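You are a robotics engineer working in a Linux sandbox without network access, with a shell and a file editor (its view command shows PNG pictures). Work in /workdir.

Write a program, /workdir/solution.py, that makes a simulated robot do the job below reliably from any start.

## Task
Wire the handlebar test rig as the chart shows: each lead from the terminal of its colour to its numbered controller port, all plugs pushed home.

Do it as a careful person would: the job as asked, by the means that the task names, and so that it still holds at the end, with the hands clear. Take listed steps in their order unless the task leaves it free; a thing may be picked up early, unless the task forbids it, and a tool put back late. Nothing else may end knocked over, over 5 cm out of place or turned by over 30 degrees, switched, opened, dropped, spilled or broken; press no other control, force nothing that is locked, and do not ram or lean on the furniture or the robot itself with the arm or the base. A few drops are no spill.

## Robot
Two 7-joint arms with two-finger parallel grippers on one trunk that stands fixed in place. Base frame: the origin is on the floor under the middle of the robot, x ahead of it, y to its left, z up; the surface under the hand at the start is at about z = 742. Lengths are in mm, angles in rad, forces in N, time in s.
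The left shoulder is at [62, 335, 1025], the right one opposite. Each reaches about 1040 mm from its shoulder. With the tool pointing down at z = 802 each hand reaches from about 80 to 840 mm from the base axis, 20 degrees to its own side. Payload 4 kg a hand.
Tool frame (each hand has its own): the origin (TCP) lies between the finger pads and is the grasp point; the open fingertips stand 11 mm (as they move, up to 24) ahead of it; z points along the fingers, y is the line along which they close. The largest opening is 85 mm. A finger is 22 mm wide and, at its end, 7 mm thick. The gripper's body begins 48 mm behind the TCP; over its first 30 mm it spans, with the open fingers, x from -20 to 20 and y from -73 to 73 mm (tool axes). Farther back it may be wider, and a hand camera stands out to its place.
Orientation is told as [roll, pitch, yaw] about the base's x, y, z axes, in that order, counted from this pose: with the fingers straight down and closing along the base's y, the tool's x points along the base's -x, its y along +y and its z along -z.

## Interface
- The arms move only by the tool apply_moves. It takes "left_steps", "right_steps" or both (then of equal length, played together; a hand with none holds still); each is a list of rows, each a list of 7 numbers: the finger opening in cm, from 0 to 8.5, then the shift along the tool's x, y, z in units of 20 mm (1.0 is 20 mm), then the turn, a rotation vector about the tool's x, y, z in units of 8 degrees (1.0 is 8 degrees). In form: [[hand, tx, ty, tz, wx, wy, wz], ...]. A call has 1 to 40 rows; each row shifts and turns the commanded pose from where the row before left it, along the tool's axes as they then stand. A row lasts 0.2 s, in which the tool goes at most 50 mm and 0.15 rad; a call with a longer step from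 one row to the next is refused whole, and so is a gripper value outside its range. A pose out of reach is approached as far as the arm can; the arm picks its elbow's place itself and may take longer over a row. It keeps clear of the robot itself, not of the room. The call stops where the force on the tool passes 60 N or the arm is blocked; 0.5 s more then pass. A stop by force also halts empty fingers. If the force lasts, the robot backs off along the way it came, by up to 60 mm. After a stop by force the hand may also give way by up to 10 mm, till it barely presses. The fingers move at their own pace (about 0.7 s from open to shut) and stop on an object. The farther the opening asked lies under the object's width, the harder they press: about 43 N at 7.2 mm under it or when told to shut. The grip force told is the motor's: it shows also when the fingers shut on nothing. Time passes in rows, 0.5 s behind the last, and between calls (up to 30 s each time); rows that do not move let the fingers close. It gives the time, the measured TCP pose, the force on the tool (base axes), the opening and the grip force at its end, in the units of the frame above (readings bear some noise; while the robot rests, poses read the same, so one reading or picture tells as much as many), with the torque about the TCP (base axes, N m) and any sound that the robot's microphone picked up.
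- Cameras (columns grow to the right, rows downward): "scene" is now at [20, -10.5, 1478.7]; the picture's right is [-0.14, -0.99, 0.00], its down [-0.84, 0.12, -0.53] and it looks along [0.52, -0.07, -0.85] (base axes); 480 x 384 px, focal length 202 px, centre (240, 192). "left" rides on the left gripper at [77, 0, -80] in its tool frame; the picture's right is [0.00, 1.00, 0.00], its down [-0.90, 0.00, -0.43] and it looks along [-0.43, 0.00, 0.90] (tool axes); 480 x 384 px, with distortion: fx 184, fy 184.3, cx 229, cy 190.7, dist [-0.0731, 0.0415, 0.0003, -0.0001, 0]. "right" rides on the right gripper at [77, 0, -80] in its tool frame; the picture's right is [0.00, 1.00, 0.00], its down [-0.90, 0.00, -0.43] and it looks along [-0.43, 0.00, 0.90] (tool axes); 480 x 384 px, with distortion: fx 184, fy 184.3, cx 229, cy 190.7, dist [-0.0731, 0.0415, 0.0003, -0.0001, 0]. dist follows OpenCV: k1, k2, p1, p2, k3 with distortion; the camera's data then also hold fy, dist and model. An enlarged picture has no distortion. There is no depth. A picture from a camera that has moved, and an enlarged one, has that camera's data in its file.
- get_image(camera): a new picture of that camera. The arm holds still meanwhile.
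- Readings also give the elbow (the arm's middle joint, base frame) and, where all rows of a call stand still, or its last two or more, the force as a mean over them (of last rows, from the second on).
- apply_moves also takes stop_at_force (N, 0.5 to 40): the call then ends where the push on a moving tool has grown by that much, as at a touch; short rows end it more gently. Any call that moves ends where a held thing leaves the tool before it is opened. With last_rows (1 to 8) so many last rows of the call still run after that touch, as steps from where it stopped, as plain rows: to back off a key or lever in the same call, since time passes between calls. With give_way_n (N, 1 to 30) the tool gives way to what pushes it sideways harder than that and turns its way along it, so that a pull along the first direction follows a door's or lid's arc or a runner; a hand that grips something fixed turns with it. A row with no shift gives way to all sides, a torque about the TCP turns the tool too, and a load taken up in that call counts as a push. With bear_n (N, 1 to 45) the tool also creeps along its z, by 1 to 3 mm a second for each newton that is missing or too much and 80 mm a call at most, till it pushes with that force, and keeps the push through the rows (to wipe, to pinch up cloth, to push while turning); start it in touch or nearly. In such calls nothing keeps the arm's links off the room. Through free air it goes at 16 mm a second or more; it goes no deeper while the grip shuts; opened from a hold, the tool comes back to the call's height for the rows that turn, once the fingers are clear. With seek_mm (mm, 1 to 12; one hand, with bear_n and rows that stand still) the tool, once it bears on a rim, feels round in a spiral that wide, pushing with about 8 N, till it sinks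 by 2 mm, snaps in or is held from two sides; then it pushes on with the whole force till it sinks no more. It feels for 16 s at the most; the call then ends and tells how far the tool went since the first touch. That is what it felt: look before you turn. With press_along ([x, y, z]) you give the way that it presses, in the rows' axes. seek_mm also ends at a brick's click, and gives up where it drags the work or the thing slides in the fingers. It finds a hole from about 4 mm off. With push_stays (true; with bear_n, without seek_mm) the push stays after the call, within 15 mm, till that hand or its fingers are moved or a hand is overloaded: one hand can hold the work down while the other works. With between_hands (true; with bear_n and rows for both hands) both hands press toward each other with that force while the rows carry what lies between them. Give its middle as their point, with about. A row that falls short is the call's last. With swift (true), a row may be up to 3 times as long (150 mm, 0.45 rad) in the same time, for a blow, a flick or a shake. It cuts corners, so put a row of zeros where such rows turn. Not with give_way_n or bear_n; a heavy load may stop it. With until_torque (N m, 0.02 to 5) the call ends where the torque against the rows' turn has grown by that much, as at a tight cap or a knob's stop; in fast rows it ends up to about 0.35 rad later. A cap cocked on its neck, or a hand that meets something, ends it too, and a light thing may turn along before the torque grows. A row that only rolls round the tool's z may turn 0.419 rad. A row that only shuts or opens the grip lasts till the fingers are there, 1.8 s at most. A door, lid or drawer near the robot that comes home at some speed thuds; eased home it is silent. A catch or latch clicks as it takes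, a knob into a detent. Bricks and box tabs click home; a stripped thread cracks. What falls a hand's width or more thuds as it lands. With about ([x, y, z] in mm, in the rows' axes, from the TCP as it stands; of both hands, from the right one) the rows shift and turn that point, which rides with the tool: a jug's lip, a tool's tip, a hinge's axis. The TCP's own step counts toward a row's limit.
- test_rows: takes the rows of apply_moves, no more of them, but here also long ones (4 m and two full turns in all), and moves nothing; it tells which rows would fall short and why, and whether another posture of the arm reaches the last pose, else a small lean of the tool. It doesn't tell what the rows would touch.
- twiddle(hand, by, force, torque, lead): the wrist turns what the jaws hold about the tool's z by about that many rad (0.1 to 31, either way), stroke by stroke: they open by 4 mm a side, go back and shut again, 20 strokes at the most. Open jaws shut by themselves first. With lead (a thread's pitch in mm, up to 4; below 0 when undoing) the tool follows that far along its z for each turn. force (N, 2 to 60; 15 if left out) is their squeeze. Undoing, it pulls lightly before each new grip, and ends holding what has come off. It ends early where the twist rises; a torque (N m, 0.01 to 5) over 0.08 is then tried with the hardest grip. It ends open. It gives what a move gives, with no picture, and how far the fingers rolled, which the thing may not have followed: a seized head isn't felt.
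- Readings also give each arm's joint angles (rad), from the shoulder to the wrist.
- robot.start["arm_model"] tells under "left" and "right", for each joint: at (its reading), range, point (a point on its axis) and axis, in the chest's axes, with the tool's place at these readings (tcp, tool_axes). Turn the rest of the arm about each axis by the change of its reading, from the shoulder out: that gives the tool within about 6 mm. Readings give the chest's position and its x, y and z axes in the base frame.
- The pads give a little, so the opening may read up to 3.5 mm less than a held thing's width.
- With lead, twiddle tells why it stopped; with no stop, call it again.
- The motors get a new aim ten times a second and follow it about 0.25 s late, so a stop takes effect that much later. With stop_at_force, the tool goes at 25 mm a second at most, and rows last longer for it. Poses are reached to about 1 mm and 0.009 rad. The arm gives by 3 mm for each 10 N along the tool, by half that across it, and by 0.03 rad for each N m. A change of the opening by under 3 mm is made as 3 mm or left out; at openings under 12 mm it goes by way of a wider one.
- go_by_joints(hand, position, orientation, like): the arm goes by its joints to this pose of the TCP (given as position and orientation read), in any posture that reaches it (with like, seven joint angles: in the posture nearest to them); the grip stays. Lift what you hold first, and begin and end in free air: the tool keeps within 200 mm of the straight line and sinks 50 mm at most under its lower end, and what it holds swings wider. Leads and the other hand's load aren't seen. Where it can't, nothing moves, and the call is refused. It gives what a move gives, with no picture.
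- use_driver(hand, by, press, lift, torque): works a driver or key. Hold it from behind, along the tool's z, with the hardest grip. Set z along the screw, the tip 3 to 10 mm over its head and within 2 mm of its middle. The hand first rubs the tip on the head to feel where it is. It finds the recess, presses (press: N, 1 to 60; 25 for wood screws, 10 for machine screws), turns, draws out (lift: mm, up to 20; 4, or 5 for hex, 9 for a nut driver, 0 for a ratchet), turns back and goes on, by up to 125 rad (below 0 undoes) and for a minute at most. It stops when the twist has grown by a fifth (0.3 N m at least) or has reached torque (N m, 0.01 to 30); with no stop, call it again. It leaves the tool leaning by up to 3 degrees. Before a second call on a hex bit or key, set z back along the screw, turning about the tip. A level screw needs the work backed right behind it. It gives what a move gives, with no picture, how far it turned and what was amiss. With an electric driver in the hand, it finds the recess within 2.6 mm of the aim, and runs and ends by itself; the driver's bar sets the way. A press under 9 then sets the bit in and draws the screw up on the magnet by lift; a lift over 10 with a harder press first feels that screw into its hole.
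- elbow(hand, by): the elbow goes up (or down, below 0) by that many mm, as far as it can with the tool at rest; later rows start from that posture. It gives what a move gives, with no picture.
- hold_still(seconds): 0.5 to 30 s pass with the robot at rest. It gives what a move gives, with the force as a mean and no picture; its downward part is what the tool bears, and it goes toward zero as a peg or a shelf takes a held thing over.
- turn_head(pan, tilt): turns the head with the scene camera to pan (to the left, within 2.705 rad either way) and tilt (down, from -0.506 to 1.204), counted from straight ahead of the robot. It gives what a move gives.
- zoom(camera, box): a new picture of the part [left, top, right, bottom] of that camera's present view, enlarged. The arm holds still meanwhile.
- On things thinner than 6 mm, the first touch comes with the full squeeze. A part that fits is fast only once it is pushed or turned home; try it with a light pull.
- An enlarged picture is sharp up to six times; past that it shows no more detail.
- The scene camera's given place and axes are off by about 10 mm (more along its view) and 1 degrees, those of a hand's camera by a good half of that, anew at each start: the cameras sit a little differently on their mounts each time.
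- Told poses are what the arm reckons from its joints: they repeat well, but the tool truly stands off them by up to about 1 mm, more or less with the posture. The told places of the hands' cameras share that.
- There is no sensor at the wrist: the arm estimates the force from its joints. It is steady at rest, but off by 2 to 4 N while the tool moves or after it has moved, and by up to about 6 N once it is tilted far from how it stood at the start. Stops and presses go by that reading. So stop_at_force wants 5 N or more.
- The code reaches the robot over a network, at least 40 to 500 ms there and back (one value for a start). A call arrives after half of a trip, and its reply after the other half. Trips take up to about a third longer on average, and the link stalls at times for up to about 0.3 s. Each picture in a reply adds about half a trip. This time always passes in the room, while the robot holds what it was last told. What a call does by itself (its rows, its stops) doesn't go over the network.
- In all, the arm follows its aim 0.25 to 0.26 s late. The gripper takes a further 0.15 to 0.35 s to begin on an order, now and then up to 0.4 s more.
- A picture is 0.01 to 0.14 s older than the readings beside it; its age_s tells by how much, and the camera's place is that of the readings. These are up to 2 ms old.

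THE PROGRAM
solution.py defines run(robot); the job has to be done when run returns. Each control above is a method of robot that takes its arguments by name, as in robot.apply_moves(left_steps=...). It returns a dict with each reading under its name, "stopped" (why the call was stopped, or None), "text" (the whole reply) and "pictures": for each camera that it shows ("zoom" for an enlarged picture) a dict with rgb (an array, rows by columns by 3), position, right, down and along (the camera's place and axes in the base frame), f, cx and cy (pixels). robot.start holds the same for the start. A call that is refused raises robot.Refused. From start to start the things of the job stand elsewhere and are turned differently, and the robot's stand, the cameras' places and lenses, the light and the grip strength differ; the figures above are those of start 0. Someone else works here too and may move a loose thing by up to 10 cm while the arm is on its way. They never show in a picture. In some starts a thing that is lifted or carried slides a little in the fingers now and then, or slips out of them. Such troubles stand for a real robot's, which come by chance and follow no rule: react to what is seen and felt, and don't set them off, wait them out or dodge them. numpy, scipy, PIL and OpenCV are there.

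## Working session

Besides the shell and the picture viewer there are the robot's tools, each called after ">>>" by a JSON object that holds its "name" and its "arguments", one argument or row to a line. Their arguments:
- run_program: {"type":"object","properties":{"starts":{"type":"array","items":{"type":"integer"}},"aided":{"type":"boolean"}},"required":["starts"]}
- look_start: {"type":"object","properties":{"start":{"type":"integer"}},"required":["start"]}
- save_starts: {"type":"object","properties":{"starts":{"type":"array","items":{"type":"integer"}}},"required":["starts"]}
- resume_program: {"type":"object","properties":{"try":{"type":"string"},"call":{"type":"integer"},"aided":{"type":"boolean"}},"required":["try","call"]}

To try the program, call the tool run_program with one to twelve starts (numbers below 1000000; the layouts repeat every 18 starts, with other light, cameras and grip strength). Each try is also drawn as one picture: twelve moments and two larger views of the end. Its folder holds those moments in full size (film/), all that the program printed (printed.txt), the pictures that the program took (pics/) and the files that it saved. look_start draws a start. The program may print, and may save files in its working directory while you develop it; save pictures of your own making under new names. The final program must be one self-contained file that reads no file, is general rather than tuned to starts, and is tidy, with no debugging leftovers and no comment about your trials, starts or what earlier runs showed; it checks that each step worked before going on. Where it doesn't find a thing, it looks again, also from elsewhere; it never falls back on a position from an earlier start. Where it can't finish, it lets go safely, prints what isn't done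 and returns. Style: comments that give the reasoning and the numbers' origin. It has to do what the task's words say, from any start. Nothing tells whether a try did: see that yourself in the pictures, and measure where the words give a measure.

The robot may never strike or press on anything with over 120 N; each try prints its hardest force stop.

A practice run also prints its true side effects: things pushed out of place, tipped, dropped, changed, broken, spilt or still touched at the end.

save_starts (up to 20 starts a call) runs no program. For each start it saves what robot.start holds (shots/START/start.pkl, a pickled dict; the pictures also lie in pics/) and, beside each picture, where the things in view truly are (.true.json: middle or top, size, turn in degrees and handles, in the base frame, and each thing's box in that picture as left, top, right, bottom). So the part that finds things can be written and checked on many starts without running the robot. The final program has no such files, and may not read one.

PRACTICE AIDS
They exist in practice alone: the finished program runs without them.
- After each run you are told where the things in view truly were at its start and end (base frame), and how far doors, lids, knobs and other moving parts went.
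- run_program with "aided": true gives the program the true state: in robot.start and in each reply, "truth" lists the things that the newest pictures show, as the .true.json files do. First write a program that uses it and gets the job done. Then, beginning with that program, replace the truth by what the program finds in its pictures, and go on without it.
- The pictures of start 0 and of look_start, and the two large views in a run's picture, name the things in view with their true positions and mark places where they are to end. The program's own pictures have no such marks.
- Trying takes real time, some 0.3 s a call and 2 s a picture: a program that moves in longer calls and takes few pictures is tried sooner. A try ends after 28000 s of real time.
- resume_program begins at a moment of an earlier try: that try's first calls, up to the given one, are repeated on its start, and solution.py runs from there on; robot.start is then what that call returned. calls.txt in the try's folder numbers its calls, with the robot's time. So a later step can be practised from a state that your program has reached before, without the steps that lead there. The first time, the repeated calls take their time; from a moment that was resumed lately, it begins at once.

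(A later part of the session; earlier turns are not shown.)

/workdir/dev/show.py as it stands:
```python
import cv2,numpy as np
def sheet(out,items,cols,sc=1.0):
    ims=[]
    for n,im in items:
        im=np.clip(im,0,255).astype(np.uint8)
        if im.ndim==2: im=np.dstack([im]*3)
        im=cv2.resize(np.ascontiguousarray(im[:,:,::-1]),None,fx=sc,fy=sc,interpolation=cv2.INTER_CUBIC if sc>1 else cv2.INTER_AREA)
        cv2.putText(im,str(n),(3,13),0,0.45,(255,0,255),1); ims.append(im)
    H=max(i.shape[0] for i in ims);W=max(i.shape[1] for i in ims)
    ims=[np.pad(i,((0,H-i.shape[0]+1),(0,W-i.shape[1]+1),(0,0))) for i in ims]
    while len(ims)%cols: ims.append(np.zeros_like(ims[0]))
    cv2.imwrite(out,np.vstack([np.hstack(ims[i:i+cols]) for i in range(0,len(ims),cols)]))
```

```bash
cd /workdir && cat src/30_rig.py src/40_leads.py
```

```text
# ---------------------------------------------------------------- finding the rig

def rough_rig(view):
    """Finds the rig, to a few cm, by the pattern of its four coloured terminal blocks; or None."""
    step = 5.0
    level = np.array([0.0, 0.0, BENCH_GUESS + SOCKET_HEIGHT])
    best_score, best = 0.0, None
    for yaw in np.radians(np.arange(-30, 31, 2)):
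        grid = plane_grid(level, heading(yaw), (250, 1000), leftward(yaw), (-900, 900), step)
        image, shown = view.sample(grid)
        score = 1.0
        for colour, strength in hues(balanced(image, shown)).items():
            # A block covers about 45 x 65 mm of this view; wider things of its colour cancel out.
            block = cv2.blur(strength * shown, (9, 13))
            beside = cv2.blur(strength * shown, (33, 13))
            score = score * np.roll(np.clip(block - beside, 0.02, 1), -int(TERMINALS[colour] / step), axis=1)
        row, column = np.unravel_index(score.argmax(), score.shape)
        if score[row, column] > best_score:
            # The blocks' tops make them seem some 15 mm behind their sockets.
            best_score, best = score[row, column], Rig(grid[row, column] - 15 * heading(yaw), yaw)
    return best if best_score ** 0.25 > 0.12 else None      # one hidden block is borne, two are not


def dark_discs(view, rig):
    """Points on the rig's front plane where the picture shows a disc like a socket's."""
    step = 0.5
    grid = plane_grid(rig.origin, UP, (-60, 60), leftward(rig.yaw), (-320, 410), step)
    image, shown = view.sample(grid)
    light = cv2.GaussianBlur(np.log(image.max(-1) + 10), (0, 0), 1.0)

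    # Normalised correlation with a dark disc that has a faint metal ring round its hole.
    radius = np.hypot(*np.mgrid[-21:22, -21:22]) * step
    pattern = ramp(radius, SOCKET_RADIUS - 1, SOCKET_RADIUS + 1) + 0.3 * np.exp(-(radius - 3.5) ** 2)
    inside = (radius < SOCKET_RADIUS + 2.5).astype(np.float32)
    inside /= inside.sum()
    pattern = (pattern - (pattern * inside).sum()).astype(np.float32)
    spread = cv2.filter2D(light ** 2, -1, inside) - cv2.filter2D(light, -1, inside) ** 2
    match = cv2.filter2D(light, -1, pattern * inside) / np.sqrt((spread + 1e-3) * (pattern ** 2 * inside).sum())
    match *= ndimage.minimum_filter(shown, len(pattern))
    peaks = np.argwhere((match > 0.6) & (match == ndimage.maximum_filter(match, 21)))

    # The rim is then found along 48 spokes. An oval is fitted, since the plane is known only
    # roughly; a rim that strays from it by 0.3 mm is that of a letter or of a half-hidden disc.
    turn = np.linspace(0, 2 * np.pi, 48, endpoint=False)
    oval = np.stack([np.ones_like(turn), np.sin(turn), np.cos(turn), np.sin(2 * turn), np.cos(2 * turn)], 1)
    reach = np.arange(SOCKET_RADIUS - 2.5, SOCKET_RADIUS + 2.6, 0.125) / step
    discs = []
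    for row, column in peaks.astype(float):
        for _ in range(3):
            spokes = ndimage.map_coordinates(
                light, [row + np.outer(np.sin(turn), reach), column + np.outer(np.cos(turn), reach)], order=1)
            rise = np.gradient(spokes, axis=1)
            rise = np.maximum(rise - 0.5 * rise.max(1, keepdims=True), 0) + 1e-9
            edge = (rise * reach).sum(1) / rise.sum(1)
            fit = np.linalg.lstsq(oval, edge, rcond=None)[0]
            row, column = row + fit[1], column + fit[2]
        if (edge - oval @ fit).std() * step < 0.3:
            discs.append(grid[0, 0] + step * (row * UP + column * leftward(rig.yaw)))
    return np.array(discs).reshape(-1, 3)


def find_sockets(view, rig, doubt):
    """{socket: pixel}, for a rig whose place is known to within `doubt`. Every pair of discs is
    tried as every pair of sockets, and the pairing that explains most discs wins. The ports
    repeat every 34 mm, so a tie counts as not found."""
    # A disc has about its true size in a plane within 30 mm of the true one.
    shifts = [shift for shift in (0, -30, 30, -60, 60) if abs(shift) <= doubt]
    discs = max((dark_discs(view, Rig(rig.point(shift, 0), rig.yaw)) for shift in shifts), key=len)
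    flat = rig.local(view.onto_level(discs, rig.origin[2]))
    spots = flat[:, 1] + 1j * flat[:, 0]        # as complex numbers, one factor turns and scales
    names = sorted(SOCKETS, key=SOCKETS.get)
    places = np.array([SOCKETS[name] for name in names])
    pairings = set()
    for i, j in itertools.permutations(range(len(spots)), 2):
        for a, b in itertools.combinations(range(len(places)), 2):
            stretch = (spots[j] - spots[i]) / (places[b] - places[a])
            if abs(stretch - 1) > 0.2 or abs(spots[i] - places[a]) > doubt:
                continue
            miss = np.abs((spots[i] + stretch * (places - places[a]))[:, None] - spots)
            pairings.add(tuple((k, miss[k].argmin()) for k in range(len(places)) if miss[k].min() < 3.0))
    ranked = sorted(pairings, key=len, reverse=True)
    if not ranked or len(ranked[0]) < (3 if doubt < PORTS[2] / 2 else 4):
        return {}
    if any(len(other) == len(ranked[0]) and not set(other) & set(ranked[0]) for other in ranked[1:]):
        return {}
    return {names[k]: view.project(discs[i]) for k, i in ranked[0]}


def adjust(sightings, rig, rig_doubt, mount_doubt):
    """The camera's mount and the rig's place that best explain the sockets seen, and the miss
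    that is left. sightings: [(picture, {socket: pixel})]."""
    def misses(x):
        moved = Rig(rig.origin + x[6:9], rig.yaw + x[9])
        out = []
        for picture, seen in sightings:
            view = View(picture, x[:6])
            points = np.array([moved.socket(name) for name in seen])
            scale = np.linalg.norm(points - view.position, axis=1, keepdims=True) / view.focal
            out.append(((view.project(points) - list(seen.values())) * scale).ravel())
        return np.concatenate(out)

    # A disc is found to about 0.3 mm. A mount is said to be off by a degree for each 10 mm
    # (hence 570 mm a radian); the rig's turn shows over its half length of 300 mm.
    noise = 0.3
    doubt = np.repeat([mount_doubt, mount_doubt / 570, rig_doubt, rig_doubt / 300], [3, 3, 3, 1])
    x = least_squares(lambda x: np.r_[misses(x) / noise, x / doubt], np.zeros(10),
                      x_scale=doubt, loss="soft_l1", f_scale=2.0).x
    return x[:6], Rig(rig.origin + x[6:9], rig.yaw + x[9]), np.sqrt(np.mean(misses(x) ** 2))


def read_chart(view, rig):
    """{colour: port}, or None. Each coloured line on the chart runs level to the circle of its
    port, and the circles count from the top. The white line doesn't show on the paper, so white
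    has the row in which there is a circle but no line."""
    # The chart stands about 170 mm behind the sockets; this is its plane, seen from the front.
    grid = plane_grid(rig.point(170, 0), -UP, (-450, 0), -leftward(rig.yaw), (-330, 330), 1.5)
    image, shown = view.sample(grid)
    ends = {}
    for colour, strength in hues(balanced(image, shown)).items():
        parts, _ = ndimage.label(ndimage.binary_closing(strength * shown > 0.5, np.ones((1, 5))))
        # A label with its line is the one flat patch of its colour over 120 mm (80 cells) long.
        lines = [(k + 1, columns) for k, (rows, columns) in enumerate(ndimage.find_objects(parts))
                 if columns.stop - columns.start > max(80, 3 * (rows.stop - rows.start))]
        if len(lines) != 1:
            return None
        label, end = lines[0][0], lines[0][1].stop
        ends[colour] = np.array([np.nonzero(parts[:, end - 8:end] == label)[0].mean(), end])
    heights = np.sort([end[0] for end in ends.values()])
    pitch = np.median(np.diff(heights))         # at most one of the three gaps is a double one
    rows = {colour: int(round((end[0] - heights[0]) / max(pitch, 1))) for colour, end in ends.items()}
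    if pitch < 10 or len(set(rows.values())) < 4 or max(rows.values()) > 4:
        return None
    slope, first = np.polyfit(list(rows.values()), list(ends.values()), 1)

    def circle(row):
        y, x = first + row * slope
        return cv2.getRectSubPix(image.min(-1), (int(pitch), int(0.8 * pitch)), (x + 0.45 * pitch, y)).ravel()

    typical = np.mean([circle(row) for row in rows.values()], axis=0)
    free = [row for row in range(max(rows.values()) - 4, 5) if row not in rows.values()]
    rows["white"] = max(free, key=lambda row: np.corrcoef(circle(row), typical)[0, 1])
    return {colour: row - min(rows.values()) + 1 for colour, row in rows.items()}


# ---------------------------------------------------------------- finding plugs and cords

@dataclass
class Plug:
    """A plug that lies on the bench with its pin toward `yaw`, or a place for one."""
    colour: str
    centre: np.ndarray
    yaw: float
    score: float = 1.0

    def point(self, along):
        return self.centre + along * heading(self.yaw)

    def moved(self, by):
        return Plug(self.colour, self.centre + by, self.yaw)

    def patch(self, along, half_width):
        return plane_grid(self.centre, heading(self.yaw), along, leftward(self.yaw), (-half_width, half_width), 1.0)


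class Plan:
    """Pictures from one camera, redrawn as seen from straight above, for things at one level.
    `maps` tells how surely each cell has a lead's colour or is dark; `others`, for each colour,
    how surely it has that of another lead."""

    def __init__(self, views, origin, yaw, ahead, across, step):
        self.view, self.step = views[0], step
        self.grid = plane_grid(origin, heading(yaw), ahead, leftward(yaw), across, step)
        images, masks = zip(*(view.sample(self.grid) for view in views))
        weights = np.array([ndimage.distance_transform_edt(mask) + 1e-3 for mask in masks], np.float32)[..., None]
        image, shown = (weights * images).sum(0) / weights.sum(0), np.any(masks, axis=0)
        self.image = image  #D

        # White and dark are told against the bare bench round them: the median over 50 mm.
        coarse = cv2.resize(image, None, fx=step / 2, fy=step / 2, interpolation=cv2.INTER_AREA)
        bench = cv2.medianBlur(np.clip(coarse, 0, 255).astype(np.uint8), 25).astype(np.float32)
        bench = cv2.resize(cv2.GaussianBlur(bench, (0, 0), 2), shown.shape[::-1])
        white = np.minimum(1.2 * bench + 5, 252)        # a fifth brighter, unless the camera clips
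        self.maps = hues(balanced(image, shown))
        grey = 1 - np.max(list(self.maps.values()), axis=0)
        self.maps["white"] = grey * ramp(image, white - np.maximum(0.7 * (white - bench), 8), white).min(-1)
        self.maps["dark"] = grey * ramp((image / (bench + 5)).max(-1), 0.75, 0.5)
        for layer in self.maps.values():
            layer *= shown
        self.others = {colour: np.max([self.maps[other] for other in COLOURS if other != colour], axis=0)
                       for colour in COLOURS}

    def values(self, layer, points):
        index = [(points - self.grid[0, 0]) @ (neighbour - self.grid[0, 0]) / self.step ** 2
                 for neighbour in (self.grid[1, 0], self.grid[0, 1])]
        return ndimage.map_coordinates(layer, index, order=1)

    def mean(self, layer, centres, yaws, along, across):
        """The mean of a layer over a set of points, for each of many places that a plug may have."""
        a, b = (v.ravel() for v in np.meshgrid(along, across))
        cos, sin = np.cos(yaws)[..., None], np.sin(yaws)[..., None]
        offsets = np.stack([a * cos - b * sin, a * sin + b * cos, 0 * a * cos], -1)
        return self.values(layer, centres[..., None, :] + offsets).mean(-1)

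    def likeness(self, colour, centres, yaws):
        """How much like a plug (0 to 1): a coloured body wider than a cord, none of that colour
        beside or ahead of it, a black boot and a cord behind. What another cord hides counts
        a good half."""
        def part(name, along, across, credit=0.0):
            seen = self.mean(self.maps[name], centres, yaws, along, across)
            return seen + credit * self.mean(self.others[colour], centres, yaws, along, across) if credit else seen
        body = np.minimum(*(part(colour, np.linspace(-11, 11, 7), [side * 2.5, side * 4], 0.6) for side in (-1, 1)))
        beside = part(colour, np.linspace(-20, 12, 5), [-10, 10])
        ahead = part(colour, [20, 24, 28], [-3, 0, 3])
        boot = part("dark", [-22, -20, -18], [-1.5, 0, 1.5], 0.55)
        tail = np.max([part(colour, [-28, -32], [left]) for left in (-3, 0, 3)], axis=0)
        return np.clip(body - 0.7 * beside - 0.4 * ahead, 0, 1) * (0.3 + 0.55 * boot + 0.15 * tail)

    def plugs(self, colour):
        """Everything that looks like a plug of this colour, the likeliest first."""
        # The search starts wherever the colour fills a 9 mm square, which a 4 mm cord doesn't.
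        size = int(9 / self.step) | 1
        thick = cv2.blur(self.maps[colour], (size, size))
        thick -= cv2.blur(self.maps[colour], (4 * size + 1, 4 * size + 1))
        seeds = np.argwhere((thick > 0.3) & (thick == ndimage.maximum_filter(thick, size)))
        yaws = np.radians(np.arange(0, 360, 8))[:, None]
        slide = np.arange(-14, 15, 2.0)[:, None] * np.stack([np.cos(yaws), np.sin(yaws), 0 * yaws], -1)
        found = []
        for row, column in seeds:
            centres = self.grid[row, column] + slide
            scores = self.likeness(colour, centres, yaws)
            k, j = np.unravel_index(scores.argmax(), scores.shape)
            if scores[k, j] > 0.25:
                found.append(self.refine(Plug(colour, centres[k, j], yaws[k, 0])))

        # Without a boot nothing scores over 0.3, and two plugs can't share a body or a boot.
        kept = []
        for plug in sorted(found, key=lambda plug: -plug.score):
            if plug.score > 0.35 and all(apart(plug.point(along), other.point(along)) > 2 * PLUG_RADIUS - 1
                                         for other in kept for along in (0, -20)):
                kept.append(plug)
        return kept

    def refine(self, plug):
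        """Shifts and turns the plug till its outline fits: inside it the body's colour and the
        boot's black count for it, bare bench against it, and a cord on top not at all."""
        body = 2 * self.maps[plug.colour] + self.others[plug.colour] - 1
        boot = 2 * self.maps["dark"] + self.others[plug.colour] - 1
        for size in (2.0, 1.0, 1.0, 0.5, 0.25):
            along, left, turn = size * np.array(list(itertools.product((0, -1, 1), repeat=3))).T
            centres = plug.point(along[:, None]) + left[:, None] * leftward(plug.yaw)
            yaws = plug.yaw + turn / PIN_TIP
            fit = 4 * self.mean(body, centres, yaws, np.linspace(BODY_REAR, BODY_FRONT, 20), np.linspace(-6.5, 6.5, 14))
            fit += self.mean(boot, centres, yaws, np.linspace(BOOT_END, BODY_REAR, 8), np.linspace(-3.8, 3.8, 8))
            plug = Plug(plug.colour, centres[fit.argmax()], wrap(yaws[fit.argmax()]))
        plug.score = float(self.likeness(plug.colour, plug.centre, np.array(plug.yaw)))
        return plug

    def room(self, taken, height):
        """A layer with the distance to the nearest thing in `taken`. What is thinner than half
        a cord is grain, or the glint on a pin. A cord may hang in the air, so it is counted all
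        along its line of sight up to `height`."""
        thin = int(np.ceil(2.0 / self.step))
        taken = ndimage.binary_opening(taken > 0.5, np.ones((thin, thin))).astype(np.float32)
        smeared = [self.values(taken, self.view.onto_level(self.grid + up * UP, self.grid[0, 0, 2]))
                   for up in np.arange(0, height + 1, 6)]
        return (ndimage.distance_transform_edt(np.max(smeared, axis=0) < 0.5) * self.step).astype(np.float32)

    def trace(self, colour, point, yaw):
        """Follows a cord from a point on it, also for 40 mm under other cords; a point every 5 mm."""
        trail, sure = [point], 1
        turns = np.radians(np.arange(-40, 41, 4))
        while len(trail) < min(sure + 8, CORD_LENGTH / 5 + 4):
            own, hidden = (self.mean(layer, trail[-1], yaw + turns, [3, 5, 7, 10], [-1, 0, 1])
                           for layer in (self.maps[colour], self.others[colour]))
            best = (own + 0.3 * hidden - 0.3 * np.abs(turns)).argmax()
            yaw += turns[best]
            trail.append(trail[-1] + 5 * heading(yaw))
            if own[best] > 0.4:
                sure = len(trail)
        return np.array(trail[:sure])

    def gap(self, colour, rig, socket):
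        """By how much the plug in this socket stands short of home, or None if there is none.
        The plan must be at the sockets' level. The boot is the mark, as the body has the colour
        of the terminal behind it."""
        gaps, lefts = (v.ravel() for v in np.meshgrid(np.arange(-3, HOME + 2, 0.5), np.arange(-3, 3.1, 1.0)))
        centres, yaw = rig.point(-(BODY_FRONT + gaps[:, None]), SOCKETS[socket] + lefts[:, None]), np.array(rig.yaw)
        parts = (("dark", np.linspace(BOOT_END + 2, BODY_REAR, 8), [-2, 0, 2]),
                 (colour, np.linspace(BODY_REAR + 3, BODY_REAR + 10, 8), [-3, 0, 3]),
                 (colour, np.linspace(BOOT_END - 5, BOOT_END, 6), [0]))
        boot, body, cord = (self.mean(self.maps[name], centres, yaw, *patch) for name, *patch in parts)
        hidden = sum(self.mean(self.others[colour], centres, yaw, *patch) for _, *patch in parts)
        best = (boot + body + cord + 0.8 * hidden).argmax()       # another cord on top must not shift the fit
        if body[best] > 0.3 and boot[best] + cord[best] > 0.4: log("  seat", socket, gaps[best], lefts[best], boot[best], body[best], cord[best])  #D
        return gaps[best] if body[best] > 0.5 and boot[best] + cord[best] > 0.7 else None


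# ---------------------------------------------------------------- the plug in the hand

@dataclass
class Hold:
    """How a plug sits between the fingers: its middle in the tool's axes, and how far its nose
    dips. The pads fix the rest. It points along the tool's -x, away from the hand's camera."""
    centre: np.ndarray
    dip: float = 0.0

    @property
    def forward(self):
        return np.array([-np.cos(self.dip), 0.0, np.sin(self.dip)])

    def point(self, along, up=0.0):
        return self.centre + along * self.forward - up * np.array([np.sin(self.dip), 0.0, np.cos(self.dip)])


def summit(signal, near):
    """The middle of the peak at this index, to a fraction of a sample."""
    index = np.arange(max(near - 5, 0), min(near + 6, len(signal)))
    weight = np.maximum(signal[index] - 0.5 * signal[index].max(), 0) + 1e-9
    return weight @ index / weight.sum()


def measure_hold(view, pose, lying, colour):
    """How the plug sits in the fingers, or None if no plug is seen there, or another cord with it.
    `lying` is the hold that it would have if it had lain flat and had not moved since.

    The camera looks along the gap between the pads. It sees three edges cross that gap: the two
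    ends of the boot and the front of the body. The boot's width tells how far off they are."""
    position, axes = pose
    camera = (view.position - position) @ axes
    sight = (lying.centre - camera) * [1, 0, 1]
    distance = np.linalg.norm(sight)
    sight /= distance
    onward = np.array([-sight[2], 0.0, sight[0]])

    # A strip square to the line of sight, in cells of 0.1 mm; column 80 is the middle of the gap.
    step, first = 0.1, -30.0
    grid = plane_grid(lying.centre, onward, (first, 34), np.array([0.0, 1.0, 0.0]), (-8, 8), step)
    strip, _ = view.sample(position + grid @ axes.T)
    line = np.log(strip[:, 72:89] + 12).mean(1)

    # The boot is a fall of the light and, 5 to 12 mm on, a rise; it is 4 to 10 mm wide.
    rise = ndimage.gaussian_filter1d(line.max(1), 1.5, order=1)
    strength, start, end = max((min(-rise[i], rise[j]), i, j) for i in range(5, 280) for j in range(i + 50, i + 120))
    if strength < 0.05:
        log("  hold: no boot", strength)  #D
        return None
    start, end = summit(-rise, start), summit(rise, end)
    row = int(start + 0.45 * (end - start))
    sideways = ndimage.gaussian_filter1d(strip[row - 6:row + 7].max(-1).mean(0), 1.2, order=1)
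    width = summit(sideways, 100 + sideways[100:131].argmax()) - summit(-sideways, 30 + sideways[30:61].argmin())

    def row_of(point):
        return ((point - camera) @ onward * distance / ((point - camera) @ sight) - first) / step

    # Where the three edges are on the plug, as (along, up). The boot is a cone, 7.15 mm wide at
    # -18.1 and wider by 0.27 mm for each mm.
    boot_start, boot_end, body_front = (-23.8, 2.0), (-14.6, 4.0), (13.6, 5.5)

    def misses(x, front):
        hold = Hold(np.array([x[0], 0.0, x[1]]), x[2])
        near, far = row_of(hold.point(BOOT_END)), row_of(hold.point(BOOT_END + 10))
        along = BOOT_END + 10 * (row - near) / (far - near)
        boot = (7.15 + 0.27 * (along + 18.1)) * distance / ((hold.point(along) - camera) @ sight) / step
        lowest = max(hold.point(*edge)[2] for edge in ((BODY_REAR, -PLUG_RADIUS), (BODY_FRONT, -PLUG_RADIUS), (PIN_TIP, -1.5)))
        return [row_of(hold.point(*boot_start)) - start, row_of(hold.point(*boot_end)) - end,
                0.0 if front is None else (row_of(hold.point(*body_front)) - front) / 1.5, (boot - width) / 0.6,
                # Weaker hints: its lowest point was on the bench, and it was about where and as expected.
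                (lowest - lying.centre[2] - PLUG_RADIUS) / 1.2, (x[0] - lying.centre[0]) / 6, x[2] / 0.3]

    def fit(front):
        x = least_squares(misses, [*lying.centre[[0, 2]], 0.01], args=(front,), x_scale=[1, 1, 0.05], loss="soft_l1").x
        return Hold(np.array([x[0], 0.0, x[1]]), x[2]), np.abs(misses(x, front)[:3]).max()

    # The front edge has whatever lies behind it for a ground, so it is sought as any change of
    # colour within some 2 mm of where the boot alone puts it.
    change = np.linalg.norm(ndimage.gaussian_filter1d(line, 1.5, axis=0, order=1), axis=1)
    change -= ndimage.median_filter(change, 21)
    expected = row_of(fit(None)[0].point(*body_front))
    likely = np.exp(-0.5 * ((np.arange(len(change)) - expected) * step / 2.0) ** 2)
    front = summit(change, (np.minimum(change, 0.04) * likely).argmax())
    hold, miss = fit(front)
    if miss > 6 or front - end < 100:
        log("  hold: no fit", miss, front - end)  #D
        return None

    body = hues(strip[int(end) + 15:int(front) - 15, 40:121])
    own = body.pop(colour).mean() if colour in body else 1.0
    foreign = np.max(list(body.values()), axis=0).mean()
    log("  hold", hold.centre - lying.centre, np.degrees(hold.dip), "miss", miss, "foreign", foreign, "own", own)  #D
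    return hold if own > 0.6 and foreign < 0.08 else None
```

```bash
cd /workdir && cat mk.sh dev/debug.py dev/lg2.py dev/ed.py dev/res.py; ls; ls tries 2>/dev/null | tail -30; python3 dev/lg2.py 023 | cut -c1-900
```

```text
#!/bin/bash
# mk.sh        : debug build;  mk.sh final : the program alone;  mk.sh FILE : debug build plus FILE
cd /workdir
if [ "$1" = final ]; then cat src/*.py | grep -v '#D$' > solution.py
else cat src/*.py dev/debug.py $1 > solution.py; fi
python3 -m py_compile solution.py; date


import pickle as _pickle, traceback as _tb
np.set_printoptions(precision=2, suppress=True, linewidth=200, legacy='1.25')
_log = open('log.txt', 'w')
_REC = []
def log(*a):
    _log.write('[%d] ' % _Spy.n + ' '.join(('%.2f' % x if isinstance(x, (float, np.floating)) else str(x)) for x in a) + '\n'); _log.flush()
class _Spy:
    n = 0
    def __init__(s, r):
        s._r = r; s.start = r.start; s.Refused = r.Refused; s.state = {}
    def __getattr__(s, name):
        def f(**k):
            r = getattr(s._r, name)(**k)
            if name != 'test_rows': _Spy.n += 1
            s.state.update({a: b for a, b in r.items() if a.split('_')[0] in ('left', 'right', 'clock')})
            if r.get('heard') and 'snap' not in str(r.get('heard')): log('HEARD', r['heard'])
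            if r.get('stopped') and 'as much as was asked' not in r['stopped']: log('STOP', r['stopped'])
            if name != 'test_rows' and 'out of reach' in r['text']: log('SHORT', [l for l in r['text'].split('\n') if 'out of reach' in l][0][-120:])
            if r.get('pictures'):
                import inspect
                who = [x.function for x in inspect.stack()[1:7]]
                for c, p in r['pictures'].items():
                    _REC.append(dict(n=_Spy.n, cam=k.get('camera'), who=who, state=dict(s.state), truth=r.get('truth'),
                                     pic={a: b for a, b in p.items() if a != 'rgb'}, jpg=cv2.imencode('.png', p['rgb'])[1]))
            return r
        return f
_run = run
_JOBS = []
_init = Job.__init__
def _init2(self, robot):
    _JOBS.append(self); _init(self, robot)
Job.__init__ = _init2
def run(robot):
    try:
        _run(_Spy(robot))
    except Exception:
        log(_tb.format_exc()); print('CRASH')
    j = _JOBS[0]
    cal = {a.name: (a.mount, a.rig and (a.rig.origin, a.rig.yaw)) for a in j.hands}
    sv = getattr(j, 'survey', None)
    cal['scene'] = (sv and sv.scene_mount, sv and (sv.rig.origin, sv.rig.yaw))
    cal['chart'] = (sv and sv.chart, None)
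    _pickle.dump(dict(rec=_REC, cal=cal), open('rec.pkl', 'wb'))
import sys,re
# one line per step, terse: lg2.py RUN [lo hi]
for run in [a for a in sys.argv[1:] if not a.isdigit()]:
    nums=[int(a) for a in sys.argv[1:] if a.isdigit()] or [0,10**6]
    print('#',run); out=[]; last=None; order=''
    for l in open(run+'/log.txt'):
        m=re.match(r'\[(\d+)\] (.*)',l.rstrip()); n,t=(int(m[1]),m[2]) if m else (nums[0],l.rstrip())
        if not nums[0]<=n<=nums[1]: continue
        t=re.sub(r'(-?\d+)\.\d*',r'\1',t) if not t.startswith('  hold') and not t.startswith('  grip') else t
        t=re.sub(r'\[ +','[',re.sub(r'(?<=\S)  +',' ',t)).replace(' ]',']')
        if t.startswith('order'):
            o=''.join(w[0] for w in re.findall(r"'(\w+)'",t))
            if o!=order: out.append('<%s>'%o); order=o
        elif t.startswith('==='): out.append('%d %s'%(n,t[4:].replace('connect ','').replace(' -36]',']').replace('right','R').replace('left','L')))
        elif t.startswith('TROUBLE'):
            if t!=last: out.append('!! %d %s\n'%(n,t[8:]))
            last=t; continue
        elif t.startswith('take') and out: out[-1]+=' from'+' '.join(t.split()[2:-1])
        elif t.startswith('  stopped'): out.append('!stop@%d '%n+' '.join(re.findall(r'\[[^\]]*\]',t)))
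        elif re.match(r'  (seek|brush|back|rise|high)|HEARD|INSPECT|STOP|SHORT|Trace|\w*Error',t): out.append(('%d '%n if t[0]!=' ' else '')+t.strip()[:(75 if t[0]=='S' else 14 if 'seek' in t else 40)])
        if t.startswith('==='): last=None
    print(' ; '.join(out).replace('\n ; ','\n'))
def edit(path, *pairs):
    s = open('/workdir/src/' + path).read()
    for a, b in zip(pairs[::2], pairs[1::2]):
        assert s.count(a) == 1, (path, s.count(a), a[:80])
        s = s.replace(a, b)
    open('/workdir/src/' + path, 'w').write(s)
def between(path, first, last, new):
    """replaces from the start of `first` up to (not including) `last`"""
    s = open('/workdir/src/' + path).read()
    assert s.count(first) == 1, (path, first)
    i = s.index(first); j = len(s) if last is None else s.index(last, i + 1)
    open('/workdir/src/' + path, 'w').write(s[:i] + new + s[j:])
# judge a run from the truth in its last overview
exec(open('dev/lib.py').read())
for run in sys.argv[1:]:
    D=loadrun(run); rig=D['rig']['scene']; R=D['rec']
    T={tuple(t['centre']):t for r in R[-2:] for t in r['truth'] or [] if 'plug' in t['name']}
    print(run,[(t['name'][0],*rig.local(np.array(k)).round().astype(int).tolist()) for k,t in T.items()])
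__pycache__
dev
mk.sh
pics
runs
shots
solution.py
src
start0
v
```

```bash
cd /workdir && ls runs | tail -40; cat dev/lib.py; cat dev/ov2.py; python3 dev/lg2.py runs/023_* | cut -c1-1200
```

```text
018_start118
019_start118
019_start36
019_start4
019_start41
019_start43
019_start47
019_start48
019_start51
020_start118
020_start36
020_start41
020_start47
020_start48
020_start51
021_start118
021_start140
021_start142
021_start143
021_start144
021_start145
021_start146
021_start147
021_start41
021_start47
021_start48
021_start51
022_start140
023_start140
023_start142
023_start143
023_start144
023_start145
023_start146
023_start147
023_start148
023_start149
023_start150
023_start151
023_start41
import glob,json,pickle,sys,time
_src=''.join(open(f).read() for f in sorted(glob.glob('/workdir/src/*.py')))
exec(compile(_src,'core','exec'))
np.set_printoptions(precision=2,suppress=True,linewidth=170)
def loadpic(f):
    d=json.load(open(f[:-4]+'.json'))
    d={k:(np.array(v) if isinstance(v,list) else v) for k,v in d.items()}
    d['rgb']=cv2.imread(f)[:,:,::-1].copy()
    return d
exec(open('/workdir/dev/show.py').read())
def log(*a): print(*a)
def loadrun(run):
    D=pickle.load(open(run+'/rec.pkl','rb'))
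    for r in D['rec']:
        r['pic']['rgb']=cv2.imdecode(r.pop('jpg'),1)
        m=D['cal'][r['cam']][0]
        r['view']=View(r['pic'],np.zeros(6) if m is None else m)
    D['rig']={k:Rig(*v[1]) for k,v in D['cal'].items() if v[1]}
    return D
# overviews at given call numbers: ov2.py START:n,n ...   (run prefix in $R)
exec(open('dev/lib.py').read())
import os
def ortho(views,rig,ahead=(-400,30),across=(-460,470),step=1.0,z=6):
    grid=plane_grid(rig.point(0,0,z-42),-heading(rig.yaw),(-ahead[1],-ahead[0]),-leftward(rig.yaw),(-across[1],-across[0]),step)
    out=np.zeros(grid.shape,np.float32)
    for v in views:
        im,sh=v.sample(grid); out[sh]=im[sh]
    return out
items=[]
for a in sys.argv[1:]:
    s,ns=a.split(':'); D=loadrun('runs/%s_start%s'%(os.environ['R'],s)); rig=D['rig']['scene']
    ov=[r for r in D['rec'] if 'overview' in r['who'] and 'bench_views' in r['who']]
    pairs=list(zip(ov[::2],ov[1::2]))
    if ns=='all': sel=pairs
    elif '-' in ns: sel=[p for p in pairs if int(ns.split('-')[0])<=p[1]['n']<=int(ns.split('-')[1])]
    else: sel=[min(pairs,key=lambda p:abs(p[1]['n']-int(n))) for n in ns.split(',')]
    for x,y in sel: items.append(('%s %d'%(s,y['n']),ortho([x['view'],y['view']],rig)))
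cols=int(os.environ.get('C',3))
sheet('v/a.png',items,cols,1700/cols/931)
# runs/023_start140
10 SHORT pproached as far as the arm can: row 4 (row 4: joint 4 at its end (1  ; 38 yellow yellow R 0 from[-125 -90] -10 ; 64 yellow 5 R 0 from[-110 -19] 37 ; 90 green 4 R 0 ; 91 SHORT oached as far as the arm can: row 14 (row 14: joint 4 at its end (1 i from[-111 267] 22 ; 115 green green L 0 from[-137 335] 76 ; 141 white white L 0 from[-39 107] -2 ; 175 white 3 R 0 from[-242 65] -81 ; 201 blue blue R 0 from[-136 83] -6 ; brush [-0 -2] 0 ; back out ; 240 blue 2 R 0 from[-232 119] 76 ; 266 red red R 35 from[-119 -172] -21 ; 297 STOP stopped in row 2 (right hand): the arm was blocked; the commanded pose ; seek 7 None No ; seek 61 None N ; 320 INSPECT red None ; 326 search red [-2 224] 87 1 ; 326 tow red R 0 [-259 11] [-0 -120 0] ; 344 search red [-3 199] 101 2 ; 344 red red R 35 from[-286 -148] -121 ; brush [3 5] 0 ; back out ; 384 red 1 R 0 from[-218 -65] -81 ; brush [-5 -0] 0 ; back out ; 407 SHORT approached as far as the arm can: row 1 (row 1: joint 4 at its end (1 ; 410 SHORT approached as far as the arm can: row 2 (row 2: joint 4 at its end (1 ; seek 0 None No ; !! 413 red the plug sits badly in the fingers
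425 red 1 R 0 from[-145 32] -53 ; brush [-3 4] 0 ; back out ; 454 SHORT approached as far as the arm can: row 2 (row 2: joint 4 at its end (1
# runs/023_start142
37 yellow yellow R 0 from[-100 -125] 0 ; 63 yellow 5 R 0 from[-99 -52] 29 ; back out ; 90 white white L 0 from[-61 52] -10 ; 116 white 3 R 0 from[-77 -18] -54 ; 141 blue blue R 0 from[-157 106] -32 ; brush [0 0] 1 ; back out ; 181 blue 2 L 0 from[-240 46] 72 ; 207 green 4 L 0 from[-93 334] 13 ; brush [0 0] 0 ; back out ; 244 SHORT approached as far as the arm can: row 4 (row 4: joint 4 at its end (1 ; 247 green green L 0 from[-258 313] 92 ; 272 red red R 35 from[-58 -189] -17 ; 303 STOP stopped in row 2 (right hand): the arm was blocked; the commanded pose ; 306 STOP stopped in row 2 (right hand): it sank and bears again, or is held fro ; seek 9 snap st ; 310 SHORT approached as far as the arm can: row 4 (row 4: joint 4 at its end (1 ; 313 red 1 R 0 from[-294 -67] -105 ; brush [0 2] 1 ; back out ; 342 SHORT approached as far as the arm can: row 4 (row 4: joint 4 at its end (1
# runs/023_start143
37 yellow yellow R 0 from[-142 -97] -22 ; 62 yellow 5 R 0 from[-112 -30] 26 ; 88 white white L 0 from[-66 103] -18 ; 114 white 3 L 0 from[-90 34] -49 ; 140 blue blue R 0 from[-144 146] -17 ; brush [-17 -6] 0 ; back out ; 180 blue 2 L 0 from[-229 43] 72 ; 206 green 4 L 0 from[-163 333] 77 ; 238 SHORT approached as far as the arm can: row 4 (row 4: joint 4 at its end (1 ; 241 green green L 0 from[-265 321] 100 ; 267 red red R 35 from[-108 -296] -4 ; 306 search red [-396 175] 82 0 ; 306 tow red L 0 [-300 197] [103 -60 0] ; 323 search red [-397 150] 85 0 ; 323 tow red L 0 [-302 174] [12 -48 0] ; 340 search red [-398 122] 87 0 ; 340 tow red L 0 [-316 140] [25 -43 0] ; 357 search red [-398 88] 92 0 ; 357 tow red L 0 [-321 113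] [35 -35 0] ; 375 search red [-398 78] 93 0 ; 375 tow red L 0 [-290 108] [0 50 0] ; 392 search red [-398 136] 87 0 ; 392 tow red L 0 [-300 156] [12 -48 0] ; 410 search red [-398 99] 91 0 ; 410 tow red L 0 [-304 126] [35 -35 0] ; 427 search red [-398 91] 92 0 ; 427 tow red L 0 [-276 123] [0 50 0] ; 444 search red [-398 141] 87 0 ; 444 tow red L 0 [-290 172] [12 -48 0] ; 462 search red [-398 122] 88 0 ; 462 tow red L 0 [-289 154] [25 -43 0] ; 479 search red [-397 115]
649 search red [-396 230] 81 0 ; 649 tow red L 0 [-317 258] [60 -103 0] ; 667 search red [-398 150] 87 0 ; 667 tow red L 0 [-249 194] [12 -48 0] ; !! 672 red the fingers did not close on the cord
682 search red [-399 153] 85 0 ; 682 tow red L 0 [-277 194] [0 50 0] ; 699 search red [-398 195] 86 0 ; 699 tow red L 0 [-294 232] [103 60 0] ; 712 red 1 R 0 from[-324 285] -131 ; brush [8 0] 0 ; back out ; 741 SHORT approached as far as the arm can: row 3 (row 3: joint 4 at its end (1
# runs/023_start144
11 SHORT pproached as far as the arm can: row 2 (row 2: joint 4 at its end (1  ; 40 yellow yellow R 0 from[-67 -129] -4 ; 66 yellow 5 R 0 from[-60 -59] -2 ; 92 white white R 20 from[-63 -25] -8 ; 123 SHORT approached as far as the arm can: row 3 (row 3: joint 4 at its end (1 ; 126 white 3 R 0 from[-244 16] -93 ; 151 blue blue R 0 from[-70 158] 2 ; 185 blue 2 R 0 from[-242 70] 78 ; 211 green 4 R 0 from[-167 255] -8 ; 246 green green L 0 from[-224 235] 74 ; 272 red red R 20 from[-70 -180] -19 ; brush [0 0] 0 ; 312 red 1 R 0 from[-218 -67] -81 ; brush [-8 -1] 0 ; back out
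# runs/023_start145
37 yellow yellow R 0 from[-69 -169] 22 ; 63 yellow 5 R 0 from[-95 -101] 22 ; 88 white white L 0 from[-54 101] 6 ; 114 white 3 L 20 ; 115 SHORT oached as far as the arm can: row 12 (row 12: joint 7 at its end (1 i from[-46 29] -43 ; 140 green 4 R 0 ; 141 SHORT pproached as far as the arm can: row 14 (row 14: joint 4 at its end ( from[-165 238] 13 ; brush [-5 -16] -0 ; back out ; 177 SHORT approached as far as the arm can: row 4 (row 4: joint 4 at its end (1 ; 181 green green L 0 from[-246 231] 66 ; brush [-1 -2] 0 ; back out ; 212 blue blue L 35 from[-84 173] 12 ; brush [0 0] 0 ; 251 blue 2 L 0 from[-252 172] 102 ; 273 SHORT approached as far as the arm can: row 4 (row 4: joint 4 at its end (1 ; 276 red red L 0 ; 277 SHORT oached as far as the arm can: row 14 (row 14: joint 4 at its end (1 i from[-155 -158] -14 ; brush [0 0] 0 ; 314 red 1 L 0 from[-268 -24] -86
# runs/023_start146
38 yellow yellow R 0 from[-64 -127] 15 ; 63 yellow 5 R 0 from[-87 -61] 21 ; 89 white white L 0 from[-99 55] 29 ; 123 white 3 R 0 from[-251 99] -100 ; brush [0 18] -0 ; back out ; seek 11 None N ; 170 blue blue R 0 from[-162 107] 4 ; back out ; 196 blue 2 L 0 from[-167 178] 73 ; brush [0 0] 0 ; 227 green 4 L 20 from[-68 248] -1 ; 262 green green L 0 from[-263 272] 92 ; 289 red red R 35 from[-78 -272] -12 ; 323 red 1 R 0 from[-310 -86] -110 ; brush [1 2] -0 ; back out
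# runs/023_start147
11 SHORT pproached as far as the arm can: row 4 (row 4: joint 4 at its end (1  ; 40 yellow yellow R 0 from[-81 -144] 1 ; 66 yellow 5 R 0 from[-101 -79] -9 ; 91 white white L 0 from[-86 52] 26 ; 126 white 3 R 0 from[-228 47] -56 ; brush [0 -10] 0 ; high 13 ; !! 136 white the fingers came down on something
142 white 3 R 0 from[-221 65] -94 ; brush [-2 6] 0 ; back out ; 174 blue blue R 0 from[-43 138] 29 ; 207 blue 2 R 0 from[-246 103] 77 ; 233 green 4 R 0 ; 234 SHORT oached as far as the arm can: row 14 (row 14: joint 4 at its end (1 i from[-118 362] 4 ; 268 green green L 0 from[-215 277] 81 ; 294 red red R 20 from[-119 -178] -9 ; 328 red 1 R 0 from[-305 -31] -99 ; brush [0 0] 0
# runs/023_start148
38 yellow yellow R 0 from[-98 -111] -22 ; 64 yellow 5 R 0 from[-68 -44] 10 ; 90 white white L 0 from[-54 73] -31 ; 116 white 3 R 0 from[-93 13] -49 ; 141 blue blue R 0 from[-163 123] -22 ; brush [0 0] -0 ; back out ; 182 blue 2 R 0 from[-265 51] 71 ; 208 green 4 R 0 from[-186 267] -22 ; 233 green green L 0 from[-158 333] 78 ; 260 red red R 20 from[-62 -207] 10 ; 293 red 1 R 0 from[-304 -73] -111 ; brush [0 0] 0
# runs/023_start149
39 yellow yellow R 0 from[-57 -134] 34 ; 65 yellow 5 R 0 from[-99 -75] 37 ; 91 white white L 0 from[-90 64] 5 ; 117 white 3 R 0 from[-88 -9] -45 ; 143 blue blue R 0 ; 144 SHORT oached as far as the arm can: row 13 (row 13: joint 4 at its end (1 i from[-48 169] 30 ; 178 blue 2 L 0 from[-240 135] 79 ; 206 green 4 L 20 from[-88 282] -17 ; brush [11 -13] -0 ; !! 219 green the plug is not cleanly in the fingers
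225 green 4 L 20 from[-88 282] -19 ; brush [14 -5] -0 ; !stop@240 [-56 281 132] [1 -3 -8] ; !! 241 green the hand was stopped on its way
253 tow green L 0 [-214 323] [-69 40 0] ; 266 green 4 L 20 from[-131 352] -8 ; 301 green green L 0 from[-268 302] 94 ; 327 red red R 35 from[-47 -292] -8 ; 361 red 1 R 0 from[-303 -91] -113
# runs/023_start150
39 yellow yellow R 0 from[-47 -150] 17 ; 65 yellow 5 R 0 from[-77 -84] 7 ; 91 white white L 0 from[-64 54] -25 ; 117 white 3 L 0 from[-92 -9] -57 ; 143 blue blue R 0 from[-145 114] -13 ; brush [-3 -2] 0 ; back out ; 183 blue 2 L 0 from[-198 108] 69 ; 209 green 4 L 0 from[-122 319] -16 ; 243 green green L 0 from[-275 266] 92 ; 269 red red L 0 from[-150 -151] -8 ; brush [0 0] 0 ; back out ; 309 red 1 L 0 from[-292 12] -80
# runs/023_start151
39 yellow yellow R 0 from[-66 -131] -2 ; 65 yellow 5 R 0 from[-61 -59] 8 ; 90 white white L 0 from[-94 44] -19 ; 115 white 3 R 0 from[-117 -24] -72 ; 141 blue blue R 0 from[-93 205] -5 ; 176 blue 2 L 0 from[-224 125] 77 ; 202 green 4 R 0 from[-152 246] 2 ; back out ; 228 green green L 0 from[-157 318] 72 ; 255 red red R 20 from[-71 -166] 10 ; brush [1 -5] -0 ; back out ; 292 SHORT approached as far as the arm can: row 4 (row 4: joint 4 at its end (1 ; 295 red 1 R 0 from[-287 -83] -109
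# runs/023_start41
38 yellow yellow R 0 from[-58 -134] 35 ; 65 yellow 5 R 0 from[-100 -76] 36 ; 91 white white L 0 from[-91 62] 4 ; 116 white 3 R 0 from[-87 -9] -45 ; 142 blue blue R 0 ; 143 SHORT oached as far as the arm can: row 13 (row 13: joint 4 at its end (1 i from[-48 168] 30 ; 176 blue 2 L 0 from[-240 134] 77 ; 199 SHORT approached as far as the arm can: row 3 (row 3: joint 4 at its end (1 ; 202 green 4 L 20 from[-65 349] -20 ; brush [0 0] 0 ; back out ; 242 green green L 0 from[-278 277] 96 ; 268 red red R 20 from[-48 -292] -6 ; 301 SHORT approached as far as the arm can: row 4 (row 4: joint 4 at its end (1 ; 309 search red [-397 179] 81 0 ; 309 tow red L 0 [-300 196] [12 -48 0] ; 326 search red [-399 148] 86 0 ; 326 tow red L 0 [-317 165] [25 -43 0] ; 343 search red [-399 119] 89 0 ; 343 tow red L 0 [-317 135] [25 -43 0] ; 361 search red [-399 97] 90 0 ; 361 tow red L 0 [-315 114] [103 -60 0] ; 378 search red [-399 76] 90 0 ; 378 tow red L 0 [-288 105] [0 50 0] ; 395 search red [-399 129] 88 0 ; 395 tow red L 0 [-302 147] [25 -43 0] ; 412 search red [-397 115] 88 0 ; 412 tow red L 0 [-299 132] [25 -43 0] ; 430 search red [-397 99] 89 0 ; 430 tow red L 0 [-269 126] [84 -84 0] ; 447 search re
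```

```bash
cd /workdir && R=023 C=3 python3 dev/ov2.py 41:268,305,325 143:266,304,322 && grep -n "spot\|out \[" runs/023_start41/log.txt runs/023_start143/log.txt runs/023_start14[4-9]/log.txt | grep spot | cut -c1-120
```

```text
runs/023_start41/log.txt:76:[142]   spot [-240.  190.  -36.]
runs/023_start41/log.txt:114:[202]   spot [-230.  280.  -36.]
runs/023_start41/log.txt:156:[268]   spot [-270.  -80.  -36.]
runs/023_start143/log.txt:75:[140]   spot [-220.  120.  -36.]
runs/023_start143/log.txt:112:[206]   spot [-220.  360.  -36.]
runs/023_start143/log.txt:154:[267]   spot [-270.  -70.  -36.]
runs/023_start144/log.txt:47:[92]   spot [-210.   30.  -36.]
runs/023_start144/log.txt:79:[151]   spot [-220.  120.  -36.]
runs/023_start144/log.txt:115:[211]   spot [-220.  300.  -36.]
runs/023_start144/log.txt:156:[272]   spot [-160.  -60.  -36.]
runs/023_start145/log.txt:75:[140]   spot [-250.  280.  -36.]
runs/023_start145/log.txt:116:[212]   spot [-220.  180.  -36.]
runs/023_start145/log.txt:157:[276]   spot [-260.  -70.  -36.]
runs/023_start146/log.txt:44:[89]   spot [-230.   40.  -36.]
runs/023_start146/log.txt:125:[227]   spot [-220.  280.  -36.]
runs/023_start146/log.txt:167:[289]   spot [-270.  -90.  -36.]
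runs/023_start147/log.txt:45:[91]   spot [-230.   20.  -36.]
runs/023_start147/log.txt:90:[174]   spot [-230.  170.  -36.]
runs/023_start147/log.txt:125:[233]   spot [-220.  320.  -36.]
runs/023_start147/log.txt:166:[294]   spot [-260.  -20.  -36.]
runs/023_start148/log.txt:78:[141]   spot [-250.  110.  -36.]
runs/023_start148/log.txt:155:[260]   spot [-270.  -70.  -36.]
runs/023_start149/log.txt:76:[143]   spot [-240.  190.  -36.]
runs/023_start149/log.txt:114:[206]   spot [-230.  280.  -36.]
runs/023_start149/log.txt:129:[225]   spot [-230.  280.  -36.]
runs/023_start149/log.txt:154:[266]   spot [-220.  320.  -36.]
runs/023_start149/log.txt:195:[327]   spot [-250. -100.  -36.]
```

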